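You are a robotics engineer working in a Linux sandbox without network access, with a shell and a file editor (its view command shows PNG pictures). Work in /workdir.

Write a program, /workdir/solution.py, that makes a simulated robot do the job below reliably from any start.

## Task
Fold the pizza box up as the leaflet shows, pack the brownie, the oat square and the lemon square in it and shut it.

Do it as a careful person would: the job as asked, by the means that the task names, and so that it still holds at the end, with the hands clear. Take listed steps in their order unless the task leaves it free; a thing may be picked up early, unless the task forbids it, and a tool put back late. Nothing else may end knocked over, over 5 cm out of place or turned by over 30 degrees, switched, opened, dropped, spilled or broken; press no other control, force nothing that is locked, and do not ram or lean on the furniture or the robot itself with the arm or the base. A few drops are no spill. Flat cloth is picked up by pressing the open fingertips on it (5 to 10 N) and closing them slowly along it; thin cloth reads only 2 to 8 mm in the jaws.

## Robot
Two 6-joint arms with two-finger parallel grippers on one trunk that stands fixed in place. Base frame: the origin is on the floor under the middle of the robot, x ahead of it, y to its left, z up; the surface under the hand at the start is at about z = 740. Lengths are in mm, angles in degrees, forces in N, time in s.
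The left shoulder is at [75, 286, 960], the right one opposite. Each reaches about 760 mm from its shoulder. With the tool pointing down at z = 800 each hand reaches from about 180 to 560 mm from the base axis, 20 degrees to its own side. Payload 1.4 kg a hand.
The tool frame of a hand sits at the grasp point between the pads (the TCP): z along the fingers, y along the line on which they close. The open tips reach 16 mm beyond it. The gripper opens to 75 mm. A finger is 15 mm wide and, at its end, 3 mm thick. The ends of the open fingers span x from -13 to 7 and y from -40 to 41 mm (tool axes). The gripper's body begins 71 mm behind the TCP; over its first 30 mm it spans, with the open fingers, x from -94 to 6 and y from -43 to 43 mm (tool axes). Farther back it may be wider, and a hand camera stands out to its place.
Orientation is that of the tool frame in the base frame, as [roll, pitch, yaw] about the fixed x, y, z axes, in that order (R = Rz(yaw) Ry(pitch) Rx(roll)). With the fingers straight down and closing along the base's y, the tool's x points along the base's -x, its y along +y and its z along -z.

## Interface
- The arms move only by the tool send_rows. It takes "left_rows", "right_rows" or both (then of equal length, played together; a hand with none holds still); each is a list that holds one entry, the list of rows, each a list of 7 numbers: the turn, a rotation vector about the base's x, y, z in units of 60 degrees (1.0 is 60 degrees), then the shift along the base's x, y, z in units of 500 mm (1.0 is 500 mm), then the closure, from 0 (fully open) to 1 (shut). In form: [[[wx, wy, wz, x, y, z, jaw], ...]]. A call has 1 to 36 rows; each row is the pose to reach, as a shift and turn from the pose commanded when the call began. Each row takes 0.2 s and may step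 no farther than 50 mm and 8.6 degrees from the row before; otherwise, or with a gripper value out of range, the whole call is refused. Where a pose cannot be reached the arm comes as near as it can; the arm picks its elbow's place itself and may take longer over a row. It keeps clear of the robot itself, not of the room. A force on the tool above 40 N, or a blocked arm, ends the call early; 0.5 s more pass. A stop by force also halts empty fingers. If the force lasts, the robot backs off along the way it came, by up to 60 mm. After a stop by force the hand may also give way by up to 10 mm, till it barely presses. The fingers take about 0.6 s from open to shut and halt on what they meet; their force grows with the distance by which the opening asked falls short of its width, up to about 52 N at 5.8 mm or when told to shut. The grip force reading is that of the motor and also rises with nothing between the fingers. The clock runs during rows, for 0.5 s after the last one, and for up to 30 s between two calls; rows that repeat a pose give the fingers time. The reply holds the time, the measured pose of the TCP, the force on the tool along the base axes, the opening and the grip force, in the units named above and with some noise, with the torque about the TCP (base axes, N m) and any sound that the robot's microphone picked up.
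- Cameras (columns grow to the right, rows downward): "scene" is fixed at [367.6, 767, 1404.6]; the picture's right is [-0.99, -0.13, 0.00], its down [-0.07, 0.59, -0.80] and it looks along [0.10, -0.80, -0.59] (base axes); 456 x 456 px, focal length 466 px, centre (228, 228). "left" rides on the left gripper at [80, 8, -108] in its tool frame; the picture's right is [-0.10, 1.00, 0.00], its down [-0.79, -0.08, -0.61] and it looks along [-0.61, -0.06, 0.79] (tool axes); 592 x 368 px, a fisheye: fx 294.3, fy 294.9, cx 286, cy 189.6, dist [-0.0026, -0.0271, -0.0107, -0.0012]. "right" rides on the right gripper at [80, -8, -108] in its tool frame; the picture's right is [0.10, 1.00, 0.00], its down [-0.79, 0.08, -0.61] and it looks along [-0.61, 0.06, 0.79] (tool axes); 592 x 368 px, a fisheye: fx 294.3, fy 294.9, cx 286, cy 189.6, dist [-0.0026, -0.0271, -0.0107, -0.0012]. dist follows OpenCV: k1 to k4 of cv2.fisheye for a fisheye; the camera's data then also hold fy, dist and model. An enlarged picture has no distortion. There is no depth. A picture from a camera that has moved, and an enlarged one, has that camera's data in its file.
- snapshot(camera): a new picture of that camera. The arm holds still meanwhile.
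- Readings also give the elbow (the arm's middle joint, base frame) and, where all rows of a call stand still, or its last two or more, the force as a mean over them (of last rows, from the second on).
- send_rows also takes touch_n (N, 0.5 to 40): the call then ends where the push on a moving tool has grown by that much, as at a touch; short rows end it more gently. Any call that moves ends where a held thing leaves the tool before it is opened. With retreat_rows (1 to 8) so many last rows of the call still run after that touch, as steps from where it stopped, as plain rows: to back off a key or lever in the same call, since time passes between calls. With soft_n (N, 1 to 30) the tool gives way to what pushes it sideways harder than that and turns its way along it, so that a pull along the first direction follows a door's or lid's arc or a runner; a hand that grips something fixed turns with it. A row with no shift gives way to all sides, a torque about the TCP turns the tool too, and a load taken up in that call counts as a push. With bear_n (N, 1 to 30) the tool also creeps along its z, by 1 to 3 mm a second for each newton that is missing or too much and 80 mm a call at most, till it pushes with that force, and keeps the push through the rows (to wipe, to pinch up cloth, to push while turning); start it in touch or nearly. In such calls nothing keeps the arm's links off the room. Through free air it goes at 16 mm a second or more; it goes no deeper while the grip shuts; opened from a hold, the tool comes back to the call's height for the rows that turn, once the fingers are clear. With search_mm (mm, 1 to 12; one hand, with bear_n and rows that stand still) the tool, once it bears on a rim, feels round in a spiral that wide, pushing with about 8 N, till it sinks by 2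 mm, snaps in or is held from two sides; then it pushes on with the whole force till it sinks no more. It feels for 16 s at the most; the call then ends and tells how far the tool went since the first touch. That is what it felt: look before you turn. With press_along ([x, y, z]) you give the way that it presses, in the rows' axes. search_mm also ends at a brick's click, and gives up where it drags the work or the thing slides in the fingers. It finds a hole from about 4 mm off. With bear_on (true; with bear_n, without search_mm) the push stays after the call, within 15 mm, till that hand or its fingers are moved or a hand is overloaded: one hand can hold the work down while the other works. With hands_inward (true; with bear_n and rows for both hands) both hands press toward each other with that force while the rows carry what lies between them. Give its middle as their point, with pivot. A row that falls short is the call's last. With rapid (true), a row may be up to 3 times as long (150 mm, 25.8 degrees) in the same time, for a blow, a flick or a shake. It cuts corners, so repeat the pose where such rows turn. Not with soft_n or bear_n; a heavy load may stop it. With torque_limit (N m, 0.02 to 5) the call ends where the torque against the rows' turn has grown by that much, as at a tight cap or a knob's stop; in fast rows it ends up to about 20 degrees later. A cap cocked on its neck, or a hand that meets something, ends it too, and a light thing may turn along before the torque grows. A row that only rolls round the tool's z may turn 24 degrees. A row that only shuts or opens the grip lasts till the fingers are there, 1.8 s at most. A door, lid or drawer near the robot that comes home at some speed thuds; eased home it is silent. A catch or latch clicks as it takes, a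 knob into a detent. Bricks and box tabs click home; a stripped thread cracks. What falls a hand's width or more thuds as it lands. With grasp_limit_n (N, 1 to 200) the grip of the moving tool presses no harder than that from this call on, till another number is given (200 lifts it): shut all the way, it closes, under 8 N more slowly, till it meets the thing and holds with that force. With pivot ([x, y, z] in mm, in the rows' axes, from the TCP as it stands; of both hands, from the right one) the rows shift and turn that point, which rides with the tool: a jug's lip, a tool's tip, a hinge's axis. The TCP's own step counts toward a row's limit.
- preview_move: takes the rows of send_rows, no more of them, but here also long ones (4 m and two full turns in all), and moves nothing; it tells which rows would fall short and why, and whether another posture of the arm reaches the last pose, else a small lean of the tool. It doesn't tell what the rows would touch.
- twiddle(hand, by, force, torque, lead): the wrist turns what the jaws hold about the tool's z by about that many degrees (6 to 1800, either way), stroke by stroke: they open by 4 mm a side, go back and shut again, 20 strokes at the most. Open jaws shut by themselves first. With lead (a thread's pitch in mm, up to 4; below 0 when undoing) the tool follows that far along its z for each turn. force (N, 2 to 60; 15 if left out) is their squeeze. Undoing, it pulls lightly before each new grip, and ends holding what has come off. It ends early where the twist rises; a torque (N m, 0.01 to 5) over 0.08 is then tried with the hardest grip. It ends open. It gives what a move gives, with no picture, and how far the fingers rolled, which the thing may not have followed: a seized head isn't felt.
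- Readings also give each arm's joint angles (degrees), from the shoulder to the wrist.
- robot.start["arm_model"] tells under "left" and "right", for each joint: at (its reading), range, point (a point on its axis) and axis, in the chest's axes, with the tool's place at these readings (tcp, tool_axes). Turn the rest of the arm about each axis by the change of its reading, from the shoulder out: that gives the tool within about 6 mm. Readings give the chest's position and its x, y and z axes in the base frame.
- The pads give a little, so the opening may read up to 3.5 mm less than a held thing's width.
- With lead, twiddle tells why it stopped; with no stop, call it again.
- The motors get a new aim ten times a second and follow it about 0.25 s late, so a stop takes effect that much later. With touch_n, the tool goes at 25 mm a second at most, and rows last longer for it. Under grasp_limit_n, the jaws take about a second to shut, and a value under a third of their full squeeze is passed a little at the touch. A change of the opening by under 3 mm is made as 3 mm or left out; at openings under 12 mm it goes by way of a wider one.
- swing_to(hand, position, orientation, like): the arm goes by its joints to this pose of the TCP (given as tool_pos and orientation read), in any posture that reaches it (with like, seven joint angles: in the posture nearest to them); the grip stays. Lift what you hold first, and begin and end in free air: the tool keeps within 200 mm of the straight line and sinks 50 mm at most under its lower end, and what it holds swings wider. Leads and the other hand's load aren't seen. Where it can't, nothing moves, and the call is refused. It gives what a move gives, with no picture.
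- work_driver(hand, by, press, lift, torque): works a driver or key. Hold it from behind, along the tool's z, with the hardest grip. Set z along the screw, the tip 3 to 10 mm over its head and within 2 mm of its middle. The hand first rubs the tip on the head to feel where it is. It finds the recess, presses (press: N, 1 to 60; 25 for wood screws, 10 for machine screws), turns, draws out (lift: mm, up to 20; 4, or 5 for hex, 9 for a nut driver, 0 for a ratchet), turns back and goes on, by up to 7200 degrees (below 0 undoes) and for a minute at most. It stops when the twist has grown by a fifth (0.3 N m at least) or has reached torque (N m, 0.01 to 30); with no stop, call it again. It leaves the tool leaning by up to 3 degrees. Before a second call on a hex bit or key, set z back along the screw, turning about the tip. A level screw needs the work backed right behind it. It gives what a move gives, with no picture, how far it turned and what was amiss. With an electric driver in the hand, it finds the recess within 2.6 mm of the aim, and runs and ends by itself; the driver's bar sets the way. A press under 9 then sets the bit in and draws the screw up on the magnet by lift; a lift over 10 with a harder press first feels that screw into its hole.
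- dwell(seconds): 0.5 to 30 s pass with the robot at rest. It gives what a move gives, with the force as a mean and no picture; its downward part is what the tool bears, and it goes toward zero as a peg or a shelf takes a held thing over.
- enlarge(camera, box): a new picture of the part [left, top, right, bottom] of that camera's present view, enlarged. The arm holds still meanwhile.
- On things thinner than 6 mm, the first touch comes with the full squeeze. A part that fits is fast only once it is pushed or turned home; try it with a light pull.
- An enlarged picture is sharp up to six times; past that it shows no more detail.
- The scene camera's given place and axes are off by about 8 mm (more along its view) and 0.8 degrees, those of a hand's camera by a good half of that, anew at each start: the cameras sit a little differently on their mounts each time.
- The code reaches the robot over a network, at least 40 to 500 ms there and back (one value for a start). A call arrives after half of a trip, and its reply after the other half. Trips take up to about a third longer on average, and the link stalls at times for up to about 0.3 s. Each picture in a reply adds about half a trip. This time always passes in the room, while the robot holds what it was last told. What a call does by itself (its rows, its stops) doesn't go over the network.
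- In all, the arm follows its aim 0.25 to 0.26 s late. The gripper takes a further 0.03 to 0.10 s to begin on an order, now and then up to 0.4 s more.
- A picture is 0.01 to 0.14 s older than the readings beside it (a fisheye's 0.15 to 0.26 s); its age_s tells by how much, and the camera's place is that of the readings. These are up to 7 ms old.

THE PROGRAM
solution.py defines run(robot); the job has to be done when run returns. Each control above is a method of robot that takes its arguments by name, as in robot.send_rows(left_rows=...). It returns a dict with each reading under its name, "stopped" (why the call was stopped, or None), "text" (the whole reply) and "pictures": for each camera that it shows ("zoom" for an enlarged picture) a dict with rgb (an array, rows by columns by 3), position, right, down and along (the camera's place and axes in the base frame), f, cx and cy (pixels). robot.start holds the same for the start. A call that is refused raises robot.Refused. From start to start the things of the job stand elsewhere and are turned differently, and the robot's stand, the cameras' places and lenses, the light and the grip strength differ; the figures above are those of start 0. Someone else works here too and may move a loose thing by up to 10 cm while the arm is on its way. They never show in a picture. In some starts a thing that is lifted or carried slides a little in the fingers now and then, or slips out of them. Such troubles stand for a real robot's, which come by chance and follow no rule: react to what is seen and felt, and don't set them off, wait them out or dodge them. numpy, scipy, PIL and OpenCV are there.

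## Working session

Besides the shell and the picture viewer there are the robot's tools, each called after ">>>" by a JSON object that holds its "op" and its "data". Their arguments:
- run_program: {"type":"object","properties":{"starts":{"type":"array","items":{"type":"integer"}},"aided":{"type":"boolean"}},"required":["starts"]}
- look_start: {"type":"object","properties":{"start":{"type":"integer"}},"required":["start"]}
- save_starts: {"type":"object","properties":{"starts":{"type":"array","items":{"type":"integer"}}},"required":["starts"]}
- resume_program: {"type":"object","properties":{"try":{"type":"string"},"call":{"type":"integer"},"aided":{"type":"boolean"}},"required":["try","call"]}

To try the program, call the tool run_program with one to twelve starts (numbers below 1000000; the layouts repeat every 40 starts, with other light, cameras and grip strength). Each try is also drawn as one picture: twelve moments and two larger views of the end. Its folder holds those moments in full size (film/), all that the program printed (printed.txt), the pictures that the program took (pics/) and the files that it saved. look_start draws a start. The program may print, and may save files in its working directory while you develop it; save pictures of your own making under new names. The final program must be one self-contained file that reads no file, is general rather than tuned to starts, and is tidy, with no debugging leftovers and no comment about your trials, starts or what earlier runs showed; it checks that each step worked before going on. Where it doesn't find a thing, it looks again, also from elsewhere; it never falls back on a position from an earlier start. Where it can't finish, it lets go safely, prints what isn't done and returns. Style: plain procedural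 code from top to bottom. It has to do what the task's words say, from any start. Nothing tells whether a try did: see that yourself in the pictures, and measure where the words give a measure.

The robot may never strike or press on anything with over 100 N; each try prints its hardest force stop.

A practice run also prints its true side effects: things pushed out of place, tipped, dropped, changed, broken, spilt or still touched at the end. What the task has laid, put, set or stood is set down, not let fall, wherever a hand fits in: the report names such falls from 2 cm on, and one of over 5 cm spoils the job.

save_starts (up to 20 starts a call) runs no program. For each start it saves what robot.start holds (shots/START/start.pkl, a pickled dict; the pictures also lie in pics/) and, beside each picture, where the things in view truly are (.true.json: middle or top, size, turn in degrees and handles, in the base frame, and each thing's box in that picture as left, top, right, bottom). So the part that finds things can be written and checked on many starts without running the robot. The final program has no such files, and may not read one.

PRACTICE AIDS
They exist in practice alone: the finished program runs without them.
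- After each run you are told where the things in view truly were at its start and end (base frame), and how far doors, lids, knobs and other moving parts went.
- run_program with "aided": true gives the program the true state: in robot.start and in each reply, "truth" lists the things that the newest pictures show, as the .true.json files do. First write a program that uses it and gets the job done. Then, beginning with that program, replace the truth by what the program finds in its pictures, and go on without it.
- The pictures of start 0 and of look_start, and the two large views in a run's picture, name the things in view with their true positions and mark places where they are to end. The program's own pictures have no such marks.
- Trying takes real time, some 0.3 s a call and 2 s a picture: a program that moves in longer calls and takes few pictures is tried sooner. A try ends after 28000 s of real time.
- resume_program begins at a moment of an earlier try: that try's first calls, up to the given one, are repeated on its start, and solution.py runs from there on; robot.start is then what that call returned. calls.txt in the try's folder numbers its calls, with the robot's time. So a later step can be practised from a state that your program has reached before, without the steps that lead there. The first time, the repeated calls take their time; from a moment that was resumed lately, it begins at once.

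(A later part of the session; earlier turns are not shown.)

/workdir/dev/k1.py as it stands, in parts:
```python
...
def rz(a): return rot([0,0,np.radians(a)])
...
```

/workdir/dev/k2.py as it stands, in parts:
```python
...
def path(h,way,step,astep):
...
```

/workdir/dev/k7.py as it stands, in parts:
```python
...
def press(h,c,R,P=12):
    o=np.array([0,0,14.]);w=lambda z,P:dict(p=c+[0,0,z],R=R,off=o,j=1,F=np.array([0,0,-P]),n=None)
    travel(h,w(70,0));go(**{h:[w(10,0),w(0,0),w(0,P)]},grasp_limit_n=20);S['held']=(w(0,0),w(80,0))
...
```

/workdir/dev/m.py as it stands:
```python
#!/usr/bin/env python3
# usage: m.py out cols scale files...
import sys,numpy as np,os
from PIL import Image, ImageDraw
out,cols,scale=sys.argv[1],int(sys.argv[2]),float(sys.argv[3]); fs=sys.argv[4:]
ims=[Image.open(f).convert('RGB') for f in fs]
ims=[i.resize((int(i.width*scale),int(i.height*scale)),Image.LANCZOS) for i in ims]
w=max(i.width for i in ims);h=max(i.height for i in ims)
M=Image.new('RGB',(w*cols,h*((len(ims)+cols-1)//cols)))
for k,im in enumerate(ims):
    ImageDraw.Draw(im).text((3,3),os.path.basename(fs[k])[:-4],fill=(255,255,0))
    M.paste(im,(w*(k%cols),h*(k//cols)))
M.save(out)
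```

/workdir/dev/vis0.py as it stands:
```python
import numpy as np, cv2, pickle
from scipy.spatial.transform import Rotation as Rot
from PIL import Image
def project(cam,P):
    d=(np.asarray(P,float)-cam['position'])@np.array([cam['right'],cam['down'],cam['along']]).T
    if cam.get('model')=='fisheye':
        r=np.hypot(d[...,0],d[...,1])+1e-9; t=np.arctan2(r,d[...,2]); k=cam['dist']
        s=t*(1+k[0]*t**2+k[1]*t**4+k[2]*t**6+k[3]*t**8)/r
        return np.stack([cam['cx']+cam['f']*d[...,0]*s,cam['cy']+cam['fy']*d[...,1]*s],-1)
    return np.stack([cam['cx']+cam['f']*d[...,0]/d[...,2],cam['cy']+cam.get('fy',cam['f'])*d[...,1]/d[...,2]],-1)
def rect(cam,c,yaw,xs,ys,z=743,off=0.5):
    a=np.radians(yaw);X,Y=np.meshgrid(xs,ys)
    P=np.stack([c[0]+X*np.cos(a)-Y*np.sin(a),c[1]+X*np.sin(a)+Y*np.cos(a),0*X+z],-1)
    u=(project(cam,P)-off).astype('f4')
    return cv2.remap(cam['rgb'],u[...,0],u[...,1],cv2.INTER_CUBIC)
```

View /workdir/tmp/a.png

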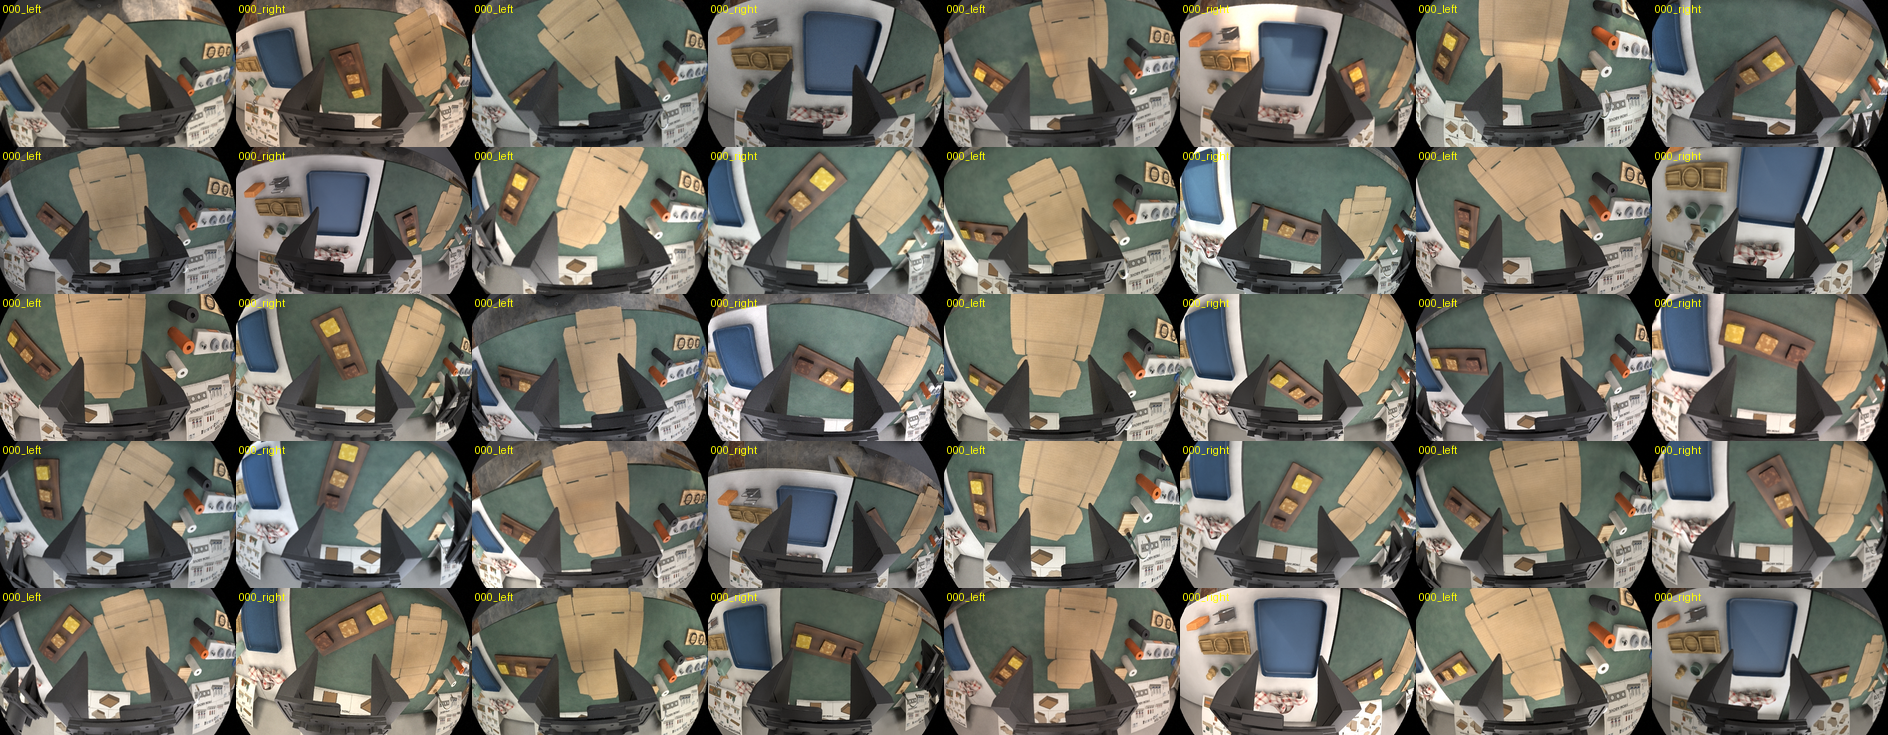

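```bash
cd /workdir; cat tmp/main_035.py tmp/main_044.py; sed -n '/^def main/,$p' tmp/main_052.py tmp/main_054.py | grep -v '^def along\|^def peg' | head -30; for r in 035 036 037 038 039 040; do echo "== $r"; cat runs/${r}_start34/out.txt | cut -c1-150 | tail -12; done; tail -n1 runs/057_start34/calls.txt; ls runs/040_start34
```

```text
RESUME=('033_start34',95)
def flap(name,crease,inward,L,shifts):
    best=(-99,);t=np.cross(UP,[*inward,0])[:2]
    for side in(1,-1):
      for pitch in(0,12,-12,24,-24):
        for sh in shifts:
            g=flap_grip(np.array(crease)+t*sh,inward,L,side,pitch);g['names']=[name]
            way=[astride(g,13,60,-4.5,L+16,L+16),astride(g,13,1.5,-4.5,L+16,L+16,17),astride(g,4,1.5,48,L,L,17)]+stroke_way(g,39,115)[0]+stroke_way(g,72,160)[0]
            Q,m,B,_=reach('left',on_box(way));sc=min(m.min()*4,room('left',B).min()*2,off_card(B,None,[name]).min()*3,24)-abs(pitch)/3-abs(sh)/5
            if sc>best[0]: best=(sc,g,side,pitch,sh,m.min())
    say(name,best[0],best[2:]);g=best[1]
    ratchet('left',g);setbox()
    for end in(115,132,160): stroke('left',g,true_angles()[name],end);setbox()
def main():
    things34();setbox()
    A=S['angles'];best=(-99,)
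    H=holds('left',[(x,y) for x in(-35,-20,0,20) for y in(10,30,50)],A,20)
    for pitch in(10,22,35):
      for x in(10,35):
        ways=roll_way(-1,pitch,x,A['front wall'],A['wall top']+A['inner wall'])
        Q,m,B,_=reach('right',on_box(sum(ways,[])));hs,c,R=best_hold(H,B[8::2]);sc=min(m.min()*4,room('right',B).min()*2,hs)-pitch/10-x/20
        if sc>best[0]: best=(sc,ways,c,R,pitch,x)
    sc,ways,c,R,pitch,x=best
    say('roll',sc,pitch,x,to_box(c),R[:,2])
    hold_down('left',c,R,20);travel('right',on_box(ways[0])[0])
    work('right',ways[0][1:11],grasp_limit_n=200);rep('rise','right')
    work('right',ways[0][11:]);rep('back','right')
    work('right',ways[1][:6]);rep('up','right')
    work('right',ways[1][6:]);rep('over','right')
    work('right',ways[2][:3]);rep('down','right')
    work('right',ways[2][3:]);rep('down','right')
    k=ways[2][-1];work('right',[dict(k,w=0,n=3)]);rep('pinch','right')
    work('right',[dict(k,w=35,F=np.zeros(3),n=3),dict(k,w=35,F=np.zeros(3),p=k['p']+70*UP)]);rep('off','right')
    park('right');lift_off('left');setbox()
    if S['angles']['inner wall']<75 and S['robot'].start: return
    drag('left',(0,40),(256,160),-90,turn(UP,90)@DOWN)
    if not S['robot'].start: S['place']=(np.array([256,160,740.]),turn(UP,-90));globals()['setbox']=lambda:0
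    flap('lid flap',(0,280.4),(0,-1),38.1,(0,-20,20))
    flap('right lid wing',(72,212),(-1,0),37.8,(0,-15,15))
    flap('left lid wing',(-72,212),(1,0),37.8,(0,-15,15))
    travel('left',pose([300,180,930],DOWN,75));S['robot'].snapshot(camera='left');rep('end')
RESUME=('042_start34',133)
def flap(name,crease,inward,L,shifts):
    best=(-99,);t=np.cross(UP,[*inward,0])[:2]
    for side in(1,-1):
      for pitch in(0,12,-12):
        for sh in shifts:
            g=flap_grip(np.array(crease)+t*sh,inward,L,side,pitch);g['names']=[name]
            way=[astride(g,13,60,-4.5,L+16,L+16),astride(g,13,1.5,-4.5,L+16,L+16,17),astride(g,4,1.5,48,L,L,17)]+stroke_way(g,39,115)[0]+stroke_way(g,72,160)[0]
            Q,m,B,_=reach('left',on_box(way));sc=min(m.min()*4,room('left',B).min()*2,off_card(B,None,[name]).min()*3,24)-abs(pitch)/3-abs(sh)/5
            if sc>best[0]: best=(sc,g,side,pitch,sh,m.min())
    say(name,best[0],best[2:]);g=best[1]
    try:
        ratchet('left',g);setbox()
        for end in(115,140,168): stroke('left',g,true_angles().get(name,40),end);setbox()
    except Setback as e:
        say(e);lift_off('left');setbox()
def main():
    things34();setbox()
    flap('lid flap',(0,280.4),(0,-1),38.1,(0,-20,20))
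    flap('right lid wing',(72,212),(-1,0),37.8,(0,-15,15))
    flap('left lid wing',(-72,212),(1,0),37.8,(0,-15,15))
    travel('left',pose([430,180,930],DOWN,75));S['robot'].snapshot(camera='left');rep('end')
def main():
    things34();dry=not S['robot'].start
    if dry: globals()['setbox']=lambda:0
    work('right',[at_T(T,x=45) for T in(80,65,45)]);k=at_T(45,x=45);work('right',[dict(k,p=k['p']+[60,0,0])])
    work('left',[front_clamp(0,w=30,n=3),front_clamp(0,w=30,up=60)]);rep('pass1');park('left');setbox()
    for name,spot in(('brownie',(0,-28)),('oat square',(-36,31)),('lemon square',(36,31))): pack(name,spot)
    setbox();rep('packed');k=at_T(42);travel('right',on_box([dict(k,p=k['p']+[80,0,0])])[0])
    travel('left',on_box([front_clamp(0,w=30,up=60)])[0])
    work('left',[front_clamp(0,w=30),front_clamp(0,n=5),front_clamp(0,press=4)],grasp_limit_n=200);rep('clamp','left')
    work('right',[k]+[at_T(T,F=(T-40)/40) for T in(55,70,85,100)]);rep(100,'left','right')
    for T in(122,135):
        work('right',[at_T(t,F=2) for t in(T-10,T)]);rep(T,'left','right')
        if not dry and norm(pushing('right'))>7: return
    work('left',[front_clamp(0,w=16,n=3),front_clamp(0,w=16,up=22,back=2),front_clamp(0,w=16,up=22,back=20),front_clamp(0,w=16,back=20,up=-5)]);rep('free','right')
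    if not dry and abs(TRUTH['pizza box']['centre'][0]-340)>40: return
    work('left',[front_clamp(0,w=16,back=32,up=-5)])
    for T in(150,160,166,172,180):
        work('right',[at_T(T,F=2.5)]);rep(T,'right')
    work('right',[at_T(180,F=7)]);rep('press','right')
    S['robot'].snapshot(camera='left')
    k=at_T(180);work('right',[k,dict(k,p=k['p']+15*UP)]);rep('up','right')
    work('right',[dict(k,p=k['p']+[0,0,40])]);rep('off','right')
    S['robot'].dwell(seconds=10);rep('wait');S['robot'].snapshot(camera='scene')
RESUME=('053_start34',299)
    T=bw+lid;n=along(T+90);slope=np.clip((T-80)*.6,0,50);yaw=np.interp(T,[50,95],[15,0])
    R=turn(UP,-yaw)@turn(Y_AXIS,90-slope)@turn(UP,90)@DOWN
    edge=(72-x)*R[:,2]@n/R[0,2]+7*abs(R[:,0]@n)+(72-x)*.3*abs(R[:,1]@n)
    p=np.array([x,81.6,1.5])+47.3*along(bw)+r*along(T)-(max(4,edge)+1.5+gap)*n
    return pose(p,R,0,F=F*n)
def at_T(T,**k): return peg(min(.8*T,90),T-min(.8*T,90),**k)
== 035
roll 32.56428048247432 35 35 [-20.  30.   3.] [-0.1 -0.2 -1. ]
99 rise r 35,-73,85 e1,9,0 F1,2,2 w45.1 | 398,146,-89 fw92 iw9 lbe61 lfe98 ls77 rbe73 rfe96 rs75 wt11
100 back r 35,-153,112 e0,0,-0 F0,0,-0 w45.1 | 398,146,-89 fw44 iw1 lfe74 rfe72 wt1
101 up r 35,-68,82 e1,8,2 F-0,3,-0 w55.1 | 398,146,-89 fw95 iw10 lfe110 ls75 rfe108 wt13
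102 over r 35,-44,51 e2,-2,7 F-3,2,-12 w62.2 | 398,146,-89 iw18 lfe118 ls78 rfe118 rs78 wt53
103 down r 35,-52,29 e8,-10,-18 F1,-2,-4 w42.5 | 398,146,-89 fw90 iw59 lfe90 ls90 rfe90 rs90 wt97
104 down r 35,-73,17 e9,-3,-5 F-3,1,-7 w9.2 | 398,146,-89 iw108 wt72
105 pinch r 35,-73,17 e8,-4,-5 F-3,1,-7 w8.5 | 398,146,-89 
106 off r 35,-73,87 e-0,4,2 F0,-1,1 w35.5 | 398,146,-89 wt70
== 036
116 w 11 r 35,-78,17 e-20,-9,12 F-0,2,-15 w10.7 | 398,146,-89 fw15 iw81 lfe88 rfe88 rs92 wt68
     [15.3, 67.7, 81.4]
117 w 8 r 35,-78,17 e-20,-8,11 F0,2,-14 w8.9 | 398,146,-89 iw83 ls87
     [15.3, 67.7, 83.3]
118 w 0 r 35,-78,17 e-21,-5,11 F1,2,-13 w0.0 | 398,146,-89 fw20 iw77 lfe86 ls84 wt59
     [19.5, 59.1, 76.7]
119 hard r 35,-78,17 e-20,-7,9 F1,2,-19 w0.0 | 398,146,-89 
     [20.1, 58.3, 75.9]
120 off r 35,-78,90 e-2,-1,-0 F1,-0,3 w30.0 | 395,142,-87 fw16 iw61 lfe73 rfe72 rs80 wt47
     [16.5, 47.2, 61.0]
122 lift | 395,142,-87 
     [16.5, 47.2, 61.0]
== 037
    lifted [90.4, 72.2, 108.0] 8.5 51.1
!! 107 left hand out of reach, approached as far as the arm can: row 8 (row 8: the arm would meet the other arm; short by 4.0 mm and 6.0 degrees)
ollow
    send(hand, np.vstack([Q] + [Q[-1]] * wait), list(W) + [W[-1]] * wait, **options)
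    ~~~~^^^^^^^^^^^^^^^^^^^^^^^^^^^^^^^^^^^^^^^^^^^^^^^^^^^^^^^^^^^^^^^^^^^^^^^^^^^^
  File "solution.py", line 179, in send
    raise Setback(reply['stopped'] or 'the %s arm fell short' % hand)
<run_path>.Setback: the left arm fell short

== 038
    lifted [90.4, 72.2, 108.0] 8.5 51.1
    25 [89.9, 71.6, 108.6] 8.9 27.1
    15 [89.9, 71.5, 108.6] 8.9 17.0
    12 [89.9, 71.5, 108.6] 9.2 11.3
    9 [89.9, 71.5, 108.6] 9.2 11.1
    7 [89.9, 71.5, 108.6] 9.2 10.7
    5 [89.9, 71.5, 108.6] 9.2 5.8
    3 [89.9, 71.5, 108.6] 9.2 5.9
    7 [89.9, 71.5, 108.6] 9.2 6.1
    12 [89.9, 71.5, 108.6] 9.2 9.5
    20 [89.9, 71.5, 108.6] 8.9 19.5
    50 [89.9, 71.7, 108.5] 8.5 51.0
== 039
122  l -48,-75,52 e-1,-1,1 F1,-0,-8 w0.0 | 403,155,-89 fw90 iw88 lbe61 lfe90 ls90 rbe73 rfe90 rs90 wt58
123 16 90.5 59.8 84.9 tab -48.92 13.81 9.2 9.9 [ -7.7   3.4 -18.5]
123  l -48,-75,52 e-4,-7,-5 F1,0,-15 w0.0 | 403,155,-89 iw85 wt60
124 24 90.5 60.6 83.2 tab -48.28 14.15 9.6 10.3 [ -7.7   3.4 -18.5]
124  l -48,-75,52 e-5,-6,-6 F1,-0,-23 w0.0 | 403,155,-89 iw83
125 30 90.5 61.8 82.0 tab -48.21 14.03 9.6 10.1 [ -7.6   3.3 -18.2]
125  l -48,-75,52 e-5,-6,-7 F1,-0,-29 w0.0 | 403,155,-89 wt62
126 lifted 90.5 61.3 82.9 tab -48.50 13.89 9.2 9.2 [ -7.5   3.3 -18.1]
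127 off 52.0 34.4 53.9 tab -75.34 74.83 35.1 0.1 [ 1.3 -0.1  2.1]
128 dwell 51.6 34.4 53.8 tab -75.90 74.93 35.1 0.1 [ 1.3 -0.1  2.1]
129 dwell 51.6 34.4 53.8 tab -75.90 74.93 35.1 0.1 [ 1.3 -0.1  2.1]
130 dwell 51.6 34.4 53.8 tab -75.90 74.93 35.1 0.1 [ 1.3 -0.1  2.1]
== 040
112  l -48,-75,52 e-3,1,-6 F0,-0,-28 w0.0 | 398,146,-89 iw92 wt88
113 lifted 90.3 89.1 91.5 tab -75.35 2.28 9.2 10.0 [-2.1  0.4 -5.7]
114 open 89.4 87.6 91.5 tab -74.16 2.57 13.3 0.1 [-2.3  0.4 -6.2]
115 open 89.4 87.6 91.5 tab -74.16 2.57 16.3 0.0 [-2.2  0.3 -6.1]
116 open 89.4 87.6 91.5 tab -74.16 2.57 19.2 0.1 [-2.1  0.3 -5.9]
117 open 89.4 87.6 91.5 tab -74.16 2.57 25.2 0.1 [-2.2  0.3 -6. ]
118 open 89.4 87.6 91.5 tab -74.16 2.57 35.1 0.1 [-2.3  0.4 -6.3]
119 dwell 89.4 87.6 91.5 tab -74.16 2.57 35.1 0.1 [-2.3  0.4 -6.3]
120 dwell 89.4 87.6 91.5 tab -74.16 2.57 35.1 0.1 [-2.3  0.4 -6.3]
121 dwell 89.4 87.6 91.5 tab -74.16 2.57 35.1 0.1 [-2.3  0.4 -6.3]
122 dwell 89.4 87.6 91.5 tab -74.16 2.57 35.1 0.1 [-2.3  0.4 -6.3]
123 dwell 89.4 87.6 91.5 tab -74.16 2.57 35.1 0.1 [-2.3  0.4 -6.3]
331 1102.3 s snapshot
calls.txt
film
film.png
log.pkl
out.txt
printed.txt
solution.py
state.pkl
```

```bash
cd /workdir; for r in 029 044 045 047; do echo "== $r"; cat runs/${r}_start34/out.txt | cut -c1-120 | head -42; done
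```

```text
== 029
55 press l [0. 0. 3.] e[-1.2 -1.6 -2. ] F[ -0.4 -0.2 -11.2] w60 | [373.0, 141.0, 741.0] -92.0 t0 lbe=-8 lfe=-8 ls=84 rbe
56 dragged l [-9.9 26.7 3. ] e[-3.7 8.8 -1.5] F[-2. 5.2 -9.7] w60 | [406.0, 150.0, 741.0] -92.0 t0 lbe=-8 lfe=-8 ls=84 r
57 drag l [ 0.2 -6. 63. ] e[-3.7 2.7 0.8] F[0. 0.2 2.8] w60 | [406.0, 150.0, 741.0] -92.0 t0 lbe=-8 lfe=-8 ls=84 rbe=-9 
ear -1 -1 12 (0, 45, 140)
ear 1 -1 16 (1, 0, 140)
hold (30, 140) lean 40 room 10 apart 24 [35.5 75.9 41.6 25.2 74.6 10.8]
60 hold r [ 30. 140. 3.] e[ 2.8 -7.3 -6.8] F[ -1.3 0.5 -11.6] w0 | [406.0, 150.0, 742.0] -92.0 t0 lbe=-8 lfe=-8 ls=84 rb
ear -1 -1 12 (0, 45, 140)
!! stopped in row 9 (left hand): the held thing left the tool; the commanded pose is now the measured one
rows,**kw)
  File "solution.py", line 107, in play
    raise Stop(r['stopped'])
<run_path>.Stop: stopped in row 9 (left hand): the held thing left the tool; the commanded pose is now the measured one

== 044
lid flap 24.0 (1, 0, 0, np.float64(7.008721633226656))
135 press l 0,267,3 e-1,-0,-3 F0,-2,-16 w54.0 | 247,170,-91 fw89 iw92 lbe61 lfe90 ls89 rbe73 rfe90 rs89 wt88
136 squeeze l 0,267,3 e-0,6,-4 F0,-2,-14 w43.7 | 249,170,-91 
137 tilt l 0,276,3 e-1,-17,-12 F-1,-0,-9 w0.0 | 252,171,-91 lf5
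139 squeeze l 0,276,3 e-1,6,-4 F0,-2,-14 w37.7 | 252,170,-90 
140 tilt l 0,276,3 e-2,2,-2 F-0,-1,-11 w34.8 | 249,170,-90 lf38
142 squeeze l 0,276,3 e-2,6,-4 F0,-3,-14 w35.5 | 251,170,-90 t1 lf8
143 tilt l 0,276,3 e-2,0,-2 F1,2,-12 w34.8 | 247,169,-90 lf56
145 squeeze l 0,276,3 e-3,4,-4 F1,-2,-15 w35.5 | 249,169,-90 t1 lf16
146 tilt l 0,276,3 e-2,0,-1 F1,2,-12 w32.6 | 247,169,-90 lf68
147 back l 0,255,22 e-1,0,-1 F-0,-0,2 w74.7 | 241,170,-90 lf31
148 fold 115 l 0,245,3 e-3,-1,-2 F1,0,-12 w36.3 | 209,168,-89 lf56
149 off l 0,245,57 e0,-0,-2 F-0,-0,3 w70.3 | 209,168,-89 lf31
!! 150 stopped in row 23 (left hand): the force on the tool passed its limit at 40 N (the readings are from after the st
stopped in row 23 (left hand): the force on the tool passed its limit at 40 N (the readings are from after the stop); th
right lid wing 24.0 (1, 0, 0, np.float64(29.375163569822323))
153 press l 59,212,3 e-1,-7,-0 F-2,-1,-18 w53.3 | 187,166,-88 
154 squeeze l 59,212,3 e6,-5,-2 F-2,0,-15 w40.7 | 187,166,-88 
155 tilt l 68,212,3 e-3,-6,-3 F-3,1,-5 w37.4 | 187,166,-88 rlw32
157 squeeze l 68,212,3 e6,-5,-2 F-3,1,-13 w35.9 | 189,167,-90 rlw10
158 tilt l 68,212,3 e3,-6,-4 F-5,-0,-10 w35.1 | 189,167,-90 rlw59
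160 squeeze l 68,212,3 e7,-4,-2 F-3,1,-13 w34.8 | 190,166,-90 rlw21
161 tilt l 68,212,3 e4,-4,-4 F-6,-1,-11 w31.8 | 190,166,-90 rlw76
162 back l 47,212,22 e-3,-6,-5 F1,-0,6 w75.1 | 185,165,-85 rlw37
163 fold 115 l 34,212,3 e-4,-6,-5 F-5,0,-11 w37.4 | 184,165,-85 rlw112
164 off l 34,212,57 e-3,-6,-4 F1,0,9 w69.6 | 184,165,-85 rlw57
165 fold 140 l 50,212,22 e-8,-7,-7 F-6,-0,-14 w30.0 | 185,165,-85 rlw143
166 off l 25,212,57 e-2,-5,-4 F1,0,8 w70.7 | 185,165,-85 rlw78
167 fold 168 l 43,212,9 e-5,-7,-6 F-3,0,-17 w17.8 | 185,165,-85 rlw172
168 off l 23,212,57 e-4,-6,-5 F1,0,11 w70.3 | 185,166,-85 rlw94
left lid wing -22.0 (-1, 0, 0, np.float64(20.145517212552097))
!! 170 stopped in row 3 (left hand): the force on the tool passed its limit at 40 N (the readings are from after the sto
stopped in row 3 (left hand): the force on the tool passed its limit at 40 N (the readings are from after the stop); the
173 end | 185,166,-85 
== 045
149 s 68 tilt 2/2 g3 l 0,245,3 e-2,-3,-3 F-0,-3,-15 w69.2 | 241,170,-90 fw89 iw92 lbe61 lfe90 ls89 lf33 rbe72 rfe90 rs89
150 s 67 tilt 5/5 g2 l 0,245,3 e-1,-4,-4 F0,-3,-18 w66.2 | 241,170,-90 lf40
151 s 66 tilt 9/8 g0 l 0,245,3 e-1,-3,-3 F0,-3,-17 w65.9 | 241,170,-90 lf44
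152 s 64 tilt 12/11 g0 l 0,245,3 e-1,-3,-3 F1,-2,-16 w65.9 | 241,170,-90 lf46
153 s 62 tilt 15/15 g0 l 0,245,3 e-2,-3,-3 F0,-2,-14 w61.4 | 238,169,-90 lf50
154 s 60 tilt 18/18 g0 l 0,245,3 e-2,-2,-3 F1,-2,-14 w61.4 | 238,169,-90 lf51
155 s 58 tilt 22/21 g0 l 0,245,3 e-2,-2,-3 F1,-2,-12 w57.7 | 236,169,-90 lf54
156 s 55 tilt 25/24 g0 l 0,245,3 e-3,-2,-2 F1,-1,-13 w54.4 | 232,169,-90 
157 s 53 tilt 28/28 g0 l 0,245,3 e-3,-1,-2 F0,-2,-10 w54.4 | 232,169,-90 lf57
158 s 50 tilt 31/30 g0 l 0,245,3 e-3,-3,-2 F1,-1,-11 w49.2 | 224,168,-89 lf52
159 s 47 tilt 34/33 g0 l 0,245,3 e-4,-2,-2 F1,-1,-11 w45.9 | 221,168,-89 
160 s 44 tilt 37/36 g0 l 0,245,3 e-4,-2,-2 F0,-2,-8 w42.9 | 217,168,-89 
161 s 40 tilt 39/39 g0 l 0,245,3 e-4,-3,-2 F1,-1,-11 w39.6 | 212,168,-89 lf50
162 s 37 tilt 42/42 g0 l 0,245,3 e-4,-2,-2 F2,2,-14 w37.0 | 206,168,-89 t1 lf31
163 off l 0,245,57 e-0,-0,-1 F-0,-0,2 w69.9 | 206,168,-89 t1 lf23
== 047
right lid wing 4.388339655530238 (1, -12, 15, np.float64(32.340448630049735))
225 press l 59,197,3 e1,-3,-1 F-2,0,-18 w53.3 | 250,153,-93 fw89 iw92 lbe61 lfe90 llw93 ls89 lf92 rbe72 rfe90 rlw15 rs89
226 squeeze l 59,197,3 e3,-2,-2 F-3,0,-16 w45.9 | 251,150,-93 
227 tilt l 68,197,3 e-5,-2,-4 F-1,-1,-12 w34.8 | 250,152,-93 rlw44
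229 squeeze l 68,197,3 e1,-1,-1 F-2,0,-17 w34.4 | 250,151,-93 rlw17
230 tilt l 68,197,3 e-1,-1,-4 F-1,-0,-15 w34.0 | 250,151,-93 rlw66
232 squeeze l 68,197,3 e2,-1,-1 F-2,0,-17 w33.3 | 250,151,-93 rlw29
233 tilt l 68,197,3 e-1,-1,-5 F-1,-1,-14 w30.3 | 250,151,-93 rlw82
234 back l 47,197,22 e0,0,-2 F-0,-0,2 w75.1 | 249,152,-92 rlw40
235 fold 115 l 33,197,3 e-2,-1,-5 F-4,-0,-14 w37.0 | 248,152,-92 rlw111
236 off l 33,197,57 e1,-0,-1 F-0,0,2 w70.3 | 249,152,-92 rlw56
237 fold 140 l 50,197,22 e-1,-1,-5 F-4,-0,-15 w29.2 | 248,153,-92 rlw130
238 off l 25,197,57 e1,-1,-1 F-0,-0,4 w69.6 | 248,153,-91 rlw70
239 fold 168 l 43,197,9 e-2,-3,-5 F-1,-0,-20 w20.0 | 248,152,-92 rlw170
240 off l 23,197,57 e-0,-0,-1 F-0,-0,4 w69.9 | 248,152,-92 rlw92
244 drag l -2,50,63 e1,1,0 F-0,0,3 w58.8 | 345,149,-91 rbe64
246 clamp l -15,-78,25 e0,-2,-2 F-1,-0,3 w8.9 | 343,149,-91 iw94
247 tip l -15,-88,25 e-0,-3,-1 F-2,-1,2 w8.9 | 335,151,-91 t21 bw-2 wt86
249 peg r 45,218,84 e-0,-1,2 F-1,0,-0 w0.0 | 335,151,-91 t21 
250 flat l -15,-78,25 e-2,5,-2 F-1,-1,-2 w8.9 | 352,151,-90 t3 bw7 l40

    work('right',[peg(.56*t,.44*t,F=.8+t/80) for t in(T-12,T)]);rep(T,'left','right')
                                                                ~~~^^^^^^^^^^^^^^^^^^
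  File "solution.py", line 668, in rep
    say(len(LOG),tag+t,'|',tr())
                 ~~~^~
TypeError: unsupported operand type(s) for +: 'int' and 'str'
```

```bash
cd /workdir; cat dev/ang.py dev/dry.py dev/env.py dev/mk.sh dev/show.sh; for r in 054 056 057; do echo "== $r"; cat runs/${r}_start34/out.txt | cut -c1-130 | head -24; done; sed -n '/^def main/,$p' runs/040_start34/solution.py | head -24;  sed -n '/^def main/,$p' runs/033_start34/solution.py | head -24
```

```text
#!/usr/bin/env python3
import pickle,sys,glob,os
d=sorted(glob.glob('/workdir/runs/%s*'%sys.argv[1]))[-1];L=pickle.load(open(d+'/log.pkl','rb'));a,b=int(sys.argv[2]),int(sys.argv[3])
names=sys.argv[4].split(',');T={}
for i,(n,r,st) in enumerate(L):
    for t in r.get('truth',[]):
        if 'now' in t: T[''.join(w[0] for w in t['name'].split()[2:])]=t['now']
        if t['name']=='pizza box': B=t
    if a<=i+1<=b: print(i+1,' '.join(f"{k}{T.get(k)}" for k in names),B['centre'],B['yaw'],B['tilt'],r.get('right_tool_pos'),r.get('right_force'))
#!/usr/bin/env python3
# dry run of solution.py's main with an ideal robot (needs RESUME)
import os,sys,re
src=open('/workdir/solution.py').read();os.chdir('/workdir/tmp');exec(src)
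class Rb:
    Refused=Exception;start={};t=0
    def rep(s):
        r=dict(S['reply']);r['stopped']=None;r['text']='';r['truth']=[];r['pictures']={}
        return r
    def send_rows(s,**k):
        for h in HANDS:
            if h+'_rows' not in k: continue
            B=balls(h,S[h]['aim'],S[h]['w']);a=apart(B,arm_now(OTHER[h]));r=room(h,B);m=backward(h,*forward(h,S[h]['aim']))[1]
            if a<28 or r<5 or m<2: say('   ?',len(LOG)+1,h,'margin',round(float(m)),'room',round(float(r)),'apart',round(float(a)))
            s.t+=.5+.2*len(k[h+'_rows'][0])
        return s.rep()
    def snapshot(s,**k): return dict(s.rep(),pictures={k["camera"]:S["scene"]})
    enlarge=snapshot
    def dwell(s,**k): return s.rep()
rep=lambda *a:None
rb=Rb();run(rb);print(open('out.txt').read(),'time',round(rb.t))
import pickle,glob,sys,numpy as np
exec(''.join(open(f).read() for f in sorted(glob.glob('/workdir/src/[a-z]_*.py'))))
def loadrun(n):
    d=sorted(glob.glob('/workdir/runs/%s*'%n))[-1]
    return pickle.load(open(d+'/log.pkl','rb'))
#!/bin/bash
cd /workdir; cat src/[a-y]_*.py src/z_dev.py tmp/main.py > solution.py
#!/bin/bash
# show.sh cols scale [skip]
cd /workdir; R=$(ls -dt runs/* | head -1); echo $R; cat $R/out.txt; F=$(ls $R/pics/*.png | grep -v /000_ | tail -n +${3:-1}); [ -n "$F" ] && dev/m.py tmp/a.png ${1:-3} ${2:-1} $F
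== 054
301 stop l 18,-87,20 e-2,-3,-3 F-1,-1,1 w0.0 r 25,221,84 e0,1,1 F0,0,0 w0.0 | 352,148,-91 bw43 fw89 iw96 lbe87 lfe90 llw93 ls91 lf
302 100 l 18,-87,20 e-2,-2,-3 F-1,-1,1 w0.0 r 25,79,160 e0,-5,-5 F-1,-1,-1 w0.0 | 349,147,-93 bw90 l8 rbe90
303 125 l 18,-87,20 e-2,-3,-3 F-1,-1,2 w0.0 r 25,22,144 e2,-5,-7 F-1,-1,-1 w0.0 | 342,144,-98 l35
304 145 l 18,-87,20 e-1,-2,-3 F-0,-1,1 w0.0 r 25,-7,118 e3,-5,-8 F-1,-1,-2 w0.0 | 343,144,-98 l56
305 158 l 18,-87,20 e-1,-2,-3 F-1,-1,1 w0.0 r 25,-20,96 e3,-3,-4 F-1,-1,-3 w0.0 | 343,144,-98 l66
306 165 l 18,-87,20 e-1,-2,-3 F-1,-1,1 w0.0 r 25,-25,83 e2,-3,-5 F-1,-1,-3 w0.0 | 343,144,-98 l74
307 172 l 18,-87,20 e-1,-2,-3 F-0,-1,1 w0.0 r 25,-29,70 e0,1,6 F-4,-0,-6 w0.0 | 343,146,-98 
308 180 l 18,-87,20 e-1,-3,-3 F-0,-1,1 w0.0 r 25,-30,54 e-7,6,20 F-4,-0,-7 w0.0 | 344,153,-98 bw87 l78 lf87
== 056
314 180 r 25,-30,54 e7,-0,-9 F-4,-1,-7 w0.0 | 349,152,-105 bw90 fw89 iw96 lbe87 lfe90 llw93 ls91 l92 lf93 rbe90 rfe90 rlw91 rs90 w
315 press r 25,-30,54 e8,-1,-11 F-3,-1,-11 w0.0 | 349,152,-105 
317 up r 25,-30,64 e2,1,-3 F-1,-0,-1 w0.0 | 349,153,-106 bw89 l86
318 off r 25,-30,89 e-2,2,2 F-0,-0,-1 w0.0 | 349,153,-106 bw85 l76
319 wait | 349,153,-106 
== 057
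320 held r 28,-31,54 e8,-1,-11 F-3,-1,-11 w0.0 | 349,153,-105 bw90 fw89 iw96 lbe87 lfe90 llw93 ls91 l92 lf93 rbe90 rfe90 rlw91 rs9
321 up r 25,-30,64 e-1,2,-2 F-1,-0,-1 w0.0 | 349,154,-105 bw87 l87
322 165 r 25,-25,83 e-2,1,1 F4,0,3 w0.0 | 349,154,-105 l78
323 150 r 25,-13,110 e1,0,-2 F3,0,3 w0.0 | 349,154,-105 bw84 l68
324 130 r 25,14,138 e2,-1,-3 F1,0,2 w0.0 | 349,154,-105 bw76 l59
325 110 r 25,52,157 e1,0,-3 F1,0,1 w0.0 | 349,154,-105 bw61
326 90 r 25,106,158 e0,1,-1 F1,0,1 w0.0 | 349,154,-105 bw53 l57
327 70 r 25,164,139 e1,1,-2 F-0,0,0 w0.0 | 349,154,-105 
328 off | 349,154,-105 
329 wait | 349,154,-105 
330 wait | 349,154,-105 
def main():
    things34();setbox()
    ways=roll_way(-1,35,35,15,0);D=ways[2]
    k=D[-1];fr('start')
    work('right',[dict(k,w=0,n=6)],grasp_limit_n=8);fr('pinch')
    lift_off('left');fr('lifted')
    best=(-99,)
    for R in LEANS:
        way=on_box([pose([-48,-75.5,100],R,0),pose([-48,-75.5,52],R,0),pose([-48,-75.5,52],R,0,F=-30*UP)])
        Q,m,B,Bo=reach('left',way);sc=min(m.min()*3,room('left',B).min()*2,apart(B,arm_now('right')).min()-10,apart(Bo,arm_now('right')).min()-10,off_body('left',Bo).min(),30)+R[2,2]*-10
        if sc>best[0] and abs(R[0,1])>.8: best=(sc,R,way)
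    say(best[0],best[1][:,2]);R=best[1]
    travel('left',best[2][0]);move('left',best[2][1:2]);fr('on top')
    for f in(8,16,24,30):
        work('left',[pose([-48,-75.5,52],R,0,F=-f*UP)],wait=1);fr(f);rep('','left')
    lift_off('left');fr('lifted')
    for w in(13,16,19,25,35):
        work('right',[dict(k,w=w,n=2)]);fr('open')
    for i in range(5): S['robot'].dwell(seconds=3);fr('dwell')
def main():
    things34();setbox()
    up,back=tip_way(-1,15,1,45)
    Q,m,B,_=reach('left',on_box(up));say('tip',m.min(),room('left',B).min())
    travel('left',on_box(up)[0]);work('left',up[1:],grasp_limit_n=200,swing=5);rep('tipped','left');zoom_at((0,0,60),450)
    work('left',back,swing=5);rep('down','left');setbox()
    A=S['angles'];best=(-99,)
    for pitch in(15,25,35,45):
      for x in(10,25,40):
        ways=roll_way(-1,pitch,x,A['front wall'],A['wall top']+A['inner wall'])
        Q,m,B,_=reach('right',on_box(sum(ways,[])));sc=min(m.min()*4,room('right',B).min()*2,30)-pitch/10-x/20
        if sc>best[0]: best=(sc,ways,B,pitch,x)
    sc,ways,B,pitch,x=best
    hs,c,R=best_hold(holds('left',[(x,y) for x in(-35,-20,0,20) for y in(10,25,40,50)],A,20),B)
    say('roll',sc,pitch,x,hs,to_box(c),R[:,2])
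    hold_down('left',c,R,20);travel('right',on_box(ways[0])[0])
    work('right',ways[0][1:6],grasp_limit_n=200);rep('rise','right')
    work('right',ways[0][6:]);rep('rise','right')
    work('right',ways[1]);rep('over','right')
    work('right',ways[2]);rep('swap','right')
    work('right',ways[3][:3]);rep('down','right');zoom_at((0,-50,20),250)
    work('right',ways[3][3:]);rep('down','right')
    k=ways[3][-1];work('right',[dict(k,w=0,n=3)]);rep('pinch','right');say(S['reply']['text'][-200:])
    work('right',[dict(k,w=35,F=np.zeros(3),n=3),dict(k,w=35,F=np.zeros(3),p=k['p']+70*UP)]);rep('off','right')
```

```bash
cd /workdir; timeout 500 python3 tmp/cal.py 2>&1 | tail -34; sed -n '/^def run/,$p' runs/006_start34/solution.py | head -30
```

```text
[  80.08    7.34 -107.97] [-0.0951, 0.9955, -0.0001, -0.7876, -0.0753, -0.6116, -0.6088, -0.0581, 0.7912] [  79.62   -7.64 -108.23]
off
('006_start34', 'left') rms [1.19 1.28 0.99 0.16 0.22 0.25]
('006_start34', 'right') rms [0.84 1.46 1.86 0.14 0.15 0.37]
('006_start35', 'left') rms [1.09 1.26 0.9  0.17 0.23 0.24]
('006_start35', 'right') rms [1.   1.3  1.16 0.18 0.14 0.27]
('006_start13', 'left') rms [1.02 1.17 0.77 0.15 0.2  0.22]
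('006_start13', 'right') rms [3.81 8.36 9.14 4.16 1.34 1.4 ]
off+flex
('006_start34', 'left') rms [0.95 1.27 1.02 0.16 0.13 0.24]
('006_start34', 'right') rms [0.83 1.41 1.9  0.16 0.12 0.37]
('006_start35', 'left') rms [0.95 1.26 0.87 0.16 0.15 0.24]
('006_start35', 'right') rms [0.84 1.18 1.2  0.15 0.09 0.27]
('006_start13', 'left') rms [0.82 1.07 0.69 0.13 0.13 0.21]
('006_start13', 'right') rms [3.69 8.43 9.24 4.16 1.3  1.38]
all
('006_start34', 'left') rms [0.75 0.92 0.92 0.16 0.1  0.18]
   off [-0.03  0.05 -0.2  -0.85  0.97 -0.78] flex [ 0.   -0.02  0.24 -0.05 -0.45  0.  ] 
   lash [-0.2  -0.06 -0.06 -0.06 -0.11 -0.14] glash [ 0.    0.01 -0.02  0.13  0.03  0.06] cam [ 2.01  0.81 -4.53  0.16  0.28 -0.03]
('006_start34', 'right') rms [0.59 0.91 1.94 0.19 0.07 0.26]
   off [-0.91  0.57 -0.25 -0.35 -0.75 -1.6 ] flex [ 0.    0.01  0.19 -0.15 -0.11  0.03] 
   lash [-0.19 -0.   -0.   -0.01 -0.07 -0.06] glash [ 0.    0.06 -0.03  0.54  0.04  0.83] cam [-1.02 -1.84  0.3  -0.3  -0.01 -0.05]
('006_start35', 'left') rms [0.78 0.93 0.76 0.15 0.14 0.16]
   off [-0.03 -0.21 -0.01 -0.52  0.36 -0.45] flex [-0.   -0.    0.22 -0.2   0.28  0.02] 
   lash [-0.17 -0.04 -0.11 -0.11 -0.01 -0.09] glash [-0.   -0.02 -0.    0.18 -0.03  0.39] cam [-1.56 -2.74 -0.03 -0.33 -0.06  0.11]
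('006_start35', 'right') rms [0.64 0.94 1.1  0.15 0.08 0.14]
   off [ 0.74  0.06 -0.81 -1.08  1.08 -2.68] flex [ 0.    0.    0.23  0.09 -0.02  0.02] 
   lash [-0.18 -0.02  0.01  0.03 -0.02 -0.08] glash [-0.    0.01 -0.09  0.23  0.14  0.37] cam [ 2.85  0.03  0.35 -0.34  0.3  -0.08]
('006_start13', 'left') rms [0.67 0.73 0.61 0.13 0.1  0.14]
   off [ 0.79 -0.97  0.72 -2.26  1.84  1.26] flex [ 0.    0.03  0.21 -0.03  0.29  0.01] 
   lash [-0.18 -0.05 -0.08 -0.07 -0.   -0.08] glash [ 0.   -0.1   0.08  0.13  0.01  0.09] cam [-2.11  4.17  8.01 -0.14  0.14 -0.16]
('006_start13', 'right') rms [3.41 8.31 9.05 4.18 1.28 1.37]
   off [ 2.22 -0.22 -0.46 -5.43  0.09 -1.88] flex [-0.   -0.01  0.29 -0.04  0.28  0.02] 
   lash [-0.18 -0.05 -0.09 -0.05 -0.02 -0.07] glash [-0.   -0.02 -0.05  0.21  0.13  0.35] cam [ 8.49 -0.33 -2.22  0.53  0.14 -0.06]
def run(robot):
    init(robot)
    b=[t for t in robot.start['truth'] if t['name']=='pizza box'][0]
    c=np.array(b['centre']);rng=np.random.default_rng(1)
    home={'left':[250,330,980],'right':[250,-330,980]}
    move(left=(home['left'],DOWN,1),right=(home['right'],DOWN,1))
    for h in('left','right'):
        n=0
        while n<22:
            p=c+[rng.uniform(-90,90),rng.uniform(-90,60),rng.uniform(70,170)]
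            R=rot(np.r_[rng.uniform(-.6,.6,2),0])@rz(rng.uniform(-70,70)+(30 if h=='right' else -30))@DOWN
            q,e=ik(h,p,R)
            if e>.1 or margin(q)<8: continue
            ok=True
            w=rvec(R@S[h]['R'].T)
            for t in np.linspace(0,1,8):
                q1,e=ik(h,S[h]['p']*(1-t)+p*t,rot(w*t)@S[h]['R'])
                ok&=e<.1 and margin(q1)>1
            if not ok: continue
            n+=1
            r=move(**{h:(p,R,n%2)},hold=2)
            print(h,np.array(r[h+'_tool_pos'])-p,np.array(r[h+'_joint angles'])[JI]-np.degrees(q),np.array(r[h+'_force']),r['stopped'],r['text'].split('chest axes')[1][55:])
            snap(h)
        move(**{h:(home[h],DOWN,1)})
    save()
```

```bash
cd /workdir
cat > tmp/col.py <<'E'
import sys,json; sys.path.insert(0,'/workdir/dev')
from flatfit import *
np.set_printoptions(precision=2,suppress=True,linewidth=170)
LAY=pickle.load(open('/workdir/tmp/lay.pkl','rb'))
print([ (n,t.get('size'),t.get('centre')) for n,t in LAY[12].items() if not n.startswith('pizza box ')])
A={}
for s in range(40):
    d=pickle.load(open(f'/workdir/shots/{s}/start.pkl','rb'))
    for h in('left','right'):
        c=d['pictures'][h];L=np.log(cv2.GaussianBlur(c['rgb'].astype('f4'),(0,0),1.2)+6);F=np.stack([L[...,0]-L[...,1],L[...,2]-L[...,1],L[...,1]],-1)
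        g=(F[...,0]<-.1)&(F[...,1]<0)&(F[...,2]>3.6);ref=np.median(F[g],0);A.setdefault('mat',[]).append(ref);A.setdefault('mat lo',[]).append(np.percentile(F[g],3,axis=0)-ref);A.setdefault('mat hi',[]).append(np.percentile(F[g],97,axis=0)-ref)
        A.setdefault('finger',[]).append(np.median(F[250:275,170:200].reshape(-1,3),0)-ref)
        for n,t in LAY[s].items():
            if n in('pizza box','brownie','oat square','lemon square') or 'board' in n:
                P=np.array([*t['centre'][:2],743 if n=='pizza box' else 752 if 'board' in n else 771])+(np.mgrid[-12:13:4,-12:13:4,0:1].reshape(3,-1).T+([45,0,0] if 'board' in n else 0)*np.ones(3))@rz(t['yaw']).T
                u=project(c,P).astype(int)
                if u[:,1].max()<155 and u[:,1].min()>0 and u[:,0].min()>30 and u[:,0].max()<560: v=F[u[:,1],u[:,0]];A.setdefault(n,[]).append(np.median(v,0)-ref)
for n,v in A.items(): print(n,len(v),np.percentile(v,[0,50,100],axis=0).T.tolist().__repr__()[:0],*np.percentile(v,[2,50,98],axis=0).T)
for s in range(0,40,5):
    T=LAY[s];print(s,[(n[:3],np.round(T[n]['centre'][:2]),round(T[n]['yaw'])) for n in T if n in('brownie','oat square','lemon square') or 'board' in n])
E
python3 tmp/col.py; python3 dev/m.py tmp/a.png 2 1.6 shots/12/pics/000_scene.png shots/16/pics/000_scene.png
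```

```text
[('pizza box', [153.0, 163.0, 3.0], [458.0, 67.0, 741.0]), ('brownie', [48.0, 48.0, 19.0], [513.0, -157.0, 761.0]), ('oat square', [48.0, 48.0, 19.0], [493.0, -245.0, 761.0]), ('lemon square', [48.0, 48.0, 19.0], [473.0, -332.0, 761.0]), ('carbon cartridge', [38.0, 38.0, 100.0], [339.0, 295.0, 790.0]), ('serving board', [110.0, 270.0, 12.0], [493.0, -245.0, 746.0]), ('mineral cartridge', [38.0, 38.0, 100.0], [424.0, 295.0, 790.0])]
numpy/_core/fromnumeric.py:3860: RuntimeWarning: Mean of empty slice.
  return _methods._mean(a, axis=axis, dtype=dtype,
numpy/_core/_methods.py:136: RuntimeWarning: invalid value encountered in divide
  ret = um.true_divide(
Traceback (most recent call last):
  File "/workdir/tmp/col.py", line 11, in <module>
    g=(F[...,0]<-.1)&(F[...,1]<0)&(F[...,2]>3.6);ref=np.median(F[g],0);A.setdefault('mat',[]).append(ref);A.setdefault('mat lo',[]).append(np.percentile(F[g],3,axis=0)-ref);A.setdefault('mat hi',[]).append(np.percentile(F[g],97,axis=0)-ref)
                                                                                                                                           ~~~~~~~~~~~~~^^^^^^^^^^^^^^^
IndexError: index -1 is out of bounds for axis 0 with size 0
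```

View /workdir/tmp/a.png

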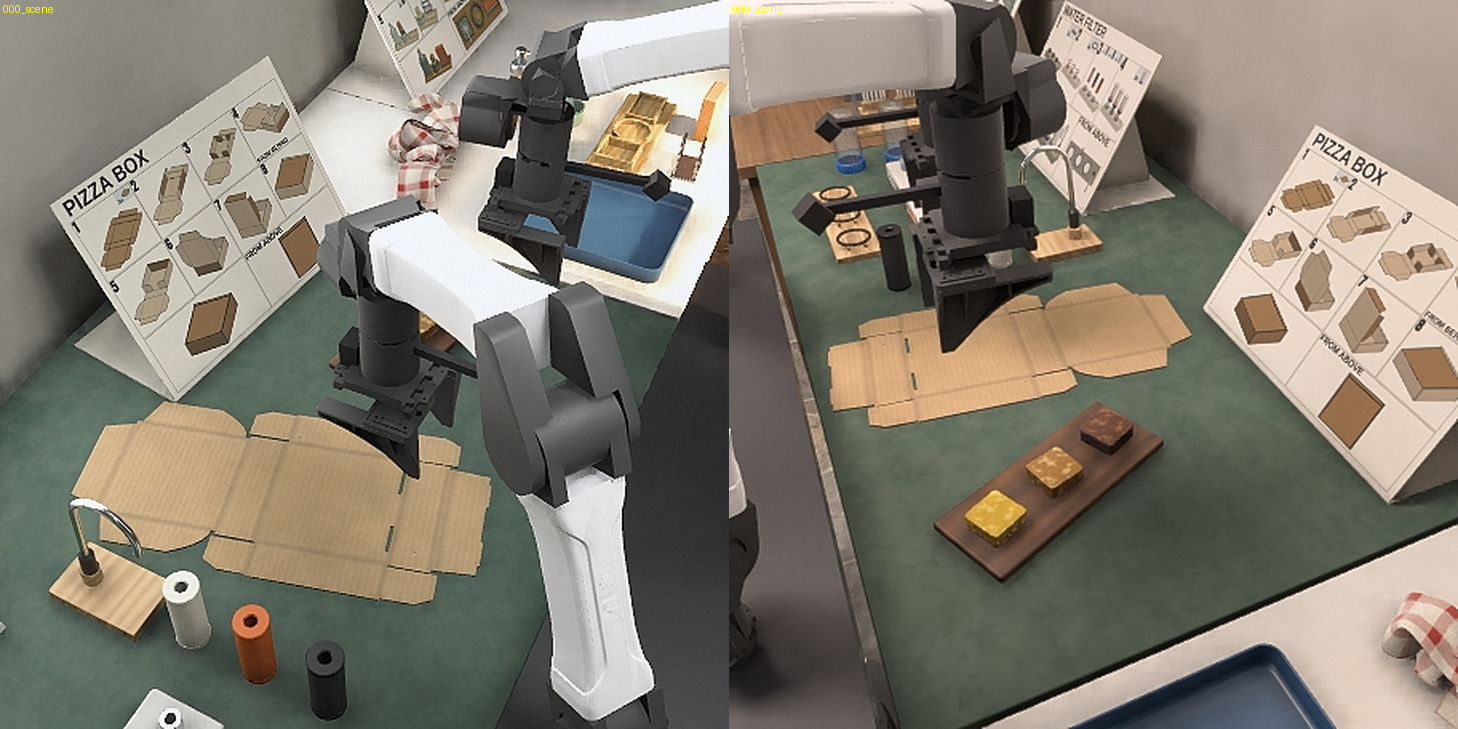

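```bash
cd /workdir; sed -i 's/g=(F\[...,0\]<-.1)&(F\[...,1\]<0)&(F\[...,2\]>3.6);/g=(F[...,0]+F[...,1]<-.2)\&(abs(F[...,0]-F[...,1]+.05)<.55)\&(F[...,2]>3.4);A.setdefault("n",[]).append([g.mean()]*3);/' tmp/col.py; sed -i 's/^print(\[ (n.*//; s/range(0,40,5)/range(0,40,20)/' tmp/col.py; python3 tmp/col.py
```

```text
n 80  [0.03 0.25 0.34] [0.03 0.25 0.34] [0.03 0.25 0.34]
mat 80  [-0.21 -0.15 -0.07] [-0.17 -0.1  -0.04] [4.43 4.66 4.96]
mat lo 80  [-0.04 -0.03 -0.02] [-0.16 -0.02 -0.01] [-0.5  -0.29 -0.17]
mat hi 80  [0.02 0.04 0.16] [0.01 0.02 0.02] [0.09 0.16 0.42]
finger 80  [0.16 0.18 0.27] [-0.02  0.07  0.1 ] [-0.78 -0.52 -0.18]
pizza box 51  [0.3  0.32 0.34] [-0.18 -0.15 -0.14] [0.29 0.4  0.54]
lemon square 16  [0.09 0.32 0.37] [-0.73 -0.67 -0.06] [-0.13  0.5   0.58]
brownie 14  [0.43 0.46 0.48] [-0.08 -0.06 -0.05] [-0.36 -0.2  -0.14]
oat square 14  [0.38 0.41 0.44] [-0.36 -0.34 -0.14] [-0.33  0.24  0.31]
serving board 16  [0.01 0.37 0.42] [-0.34 -0.06  0.01] [-0.32 -0.13  0.22]
0 [('bro', array([ 450., -248.]), -69), ('oat', array([ 536., -222.]), -79), ('lem', array([ 622., -196.]), -70), ('ser', array([ 536., -222.]), -73)]
20 [('bro', array([657., -79.]), 143), ('oat', array([ 599., -147.]), 133), ('lem', array([ 540., -216.]), 142)]
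```

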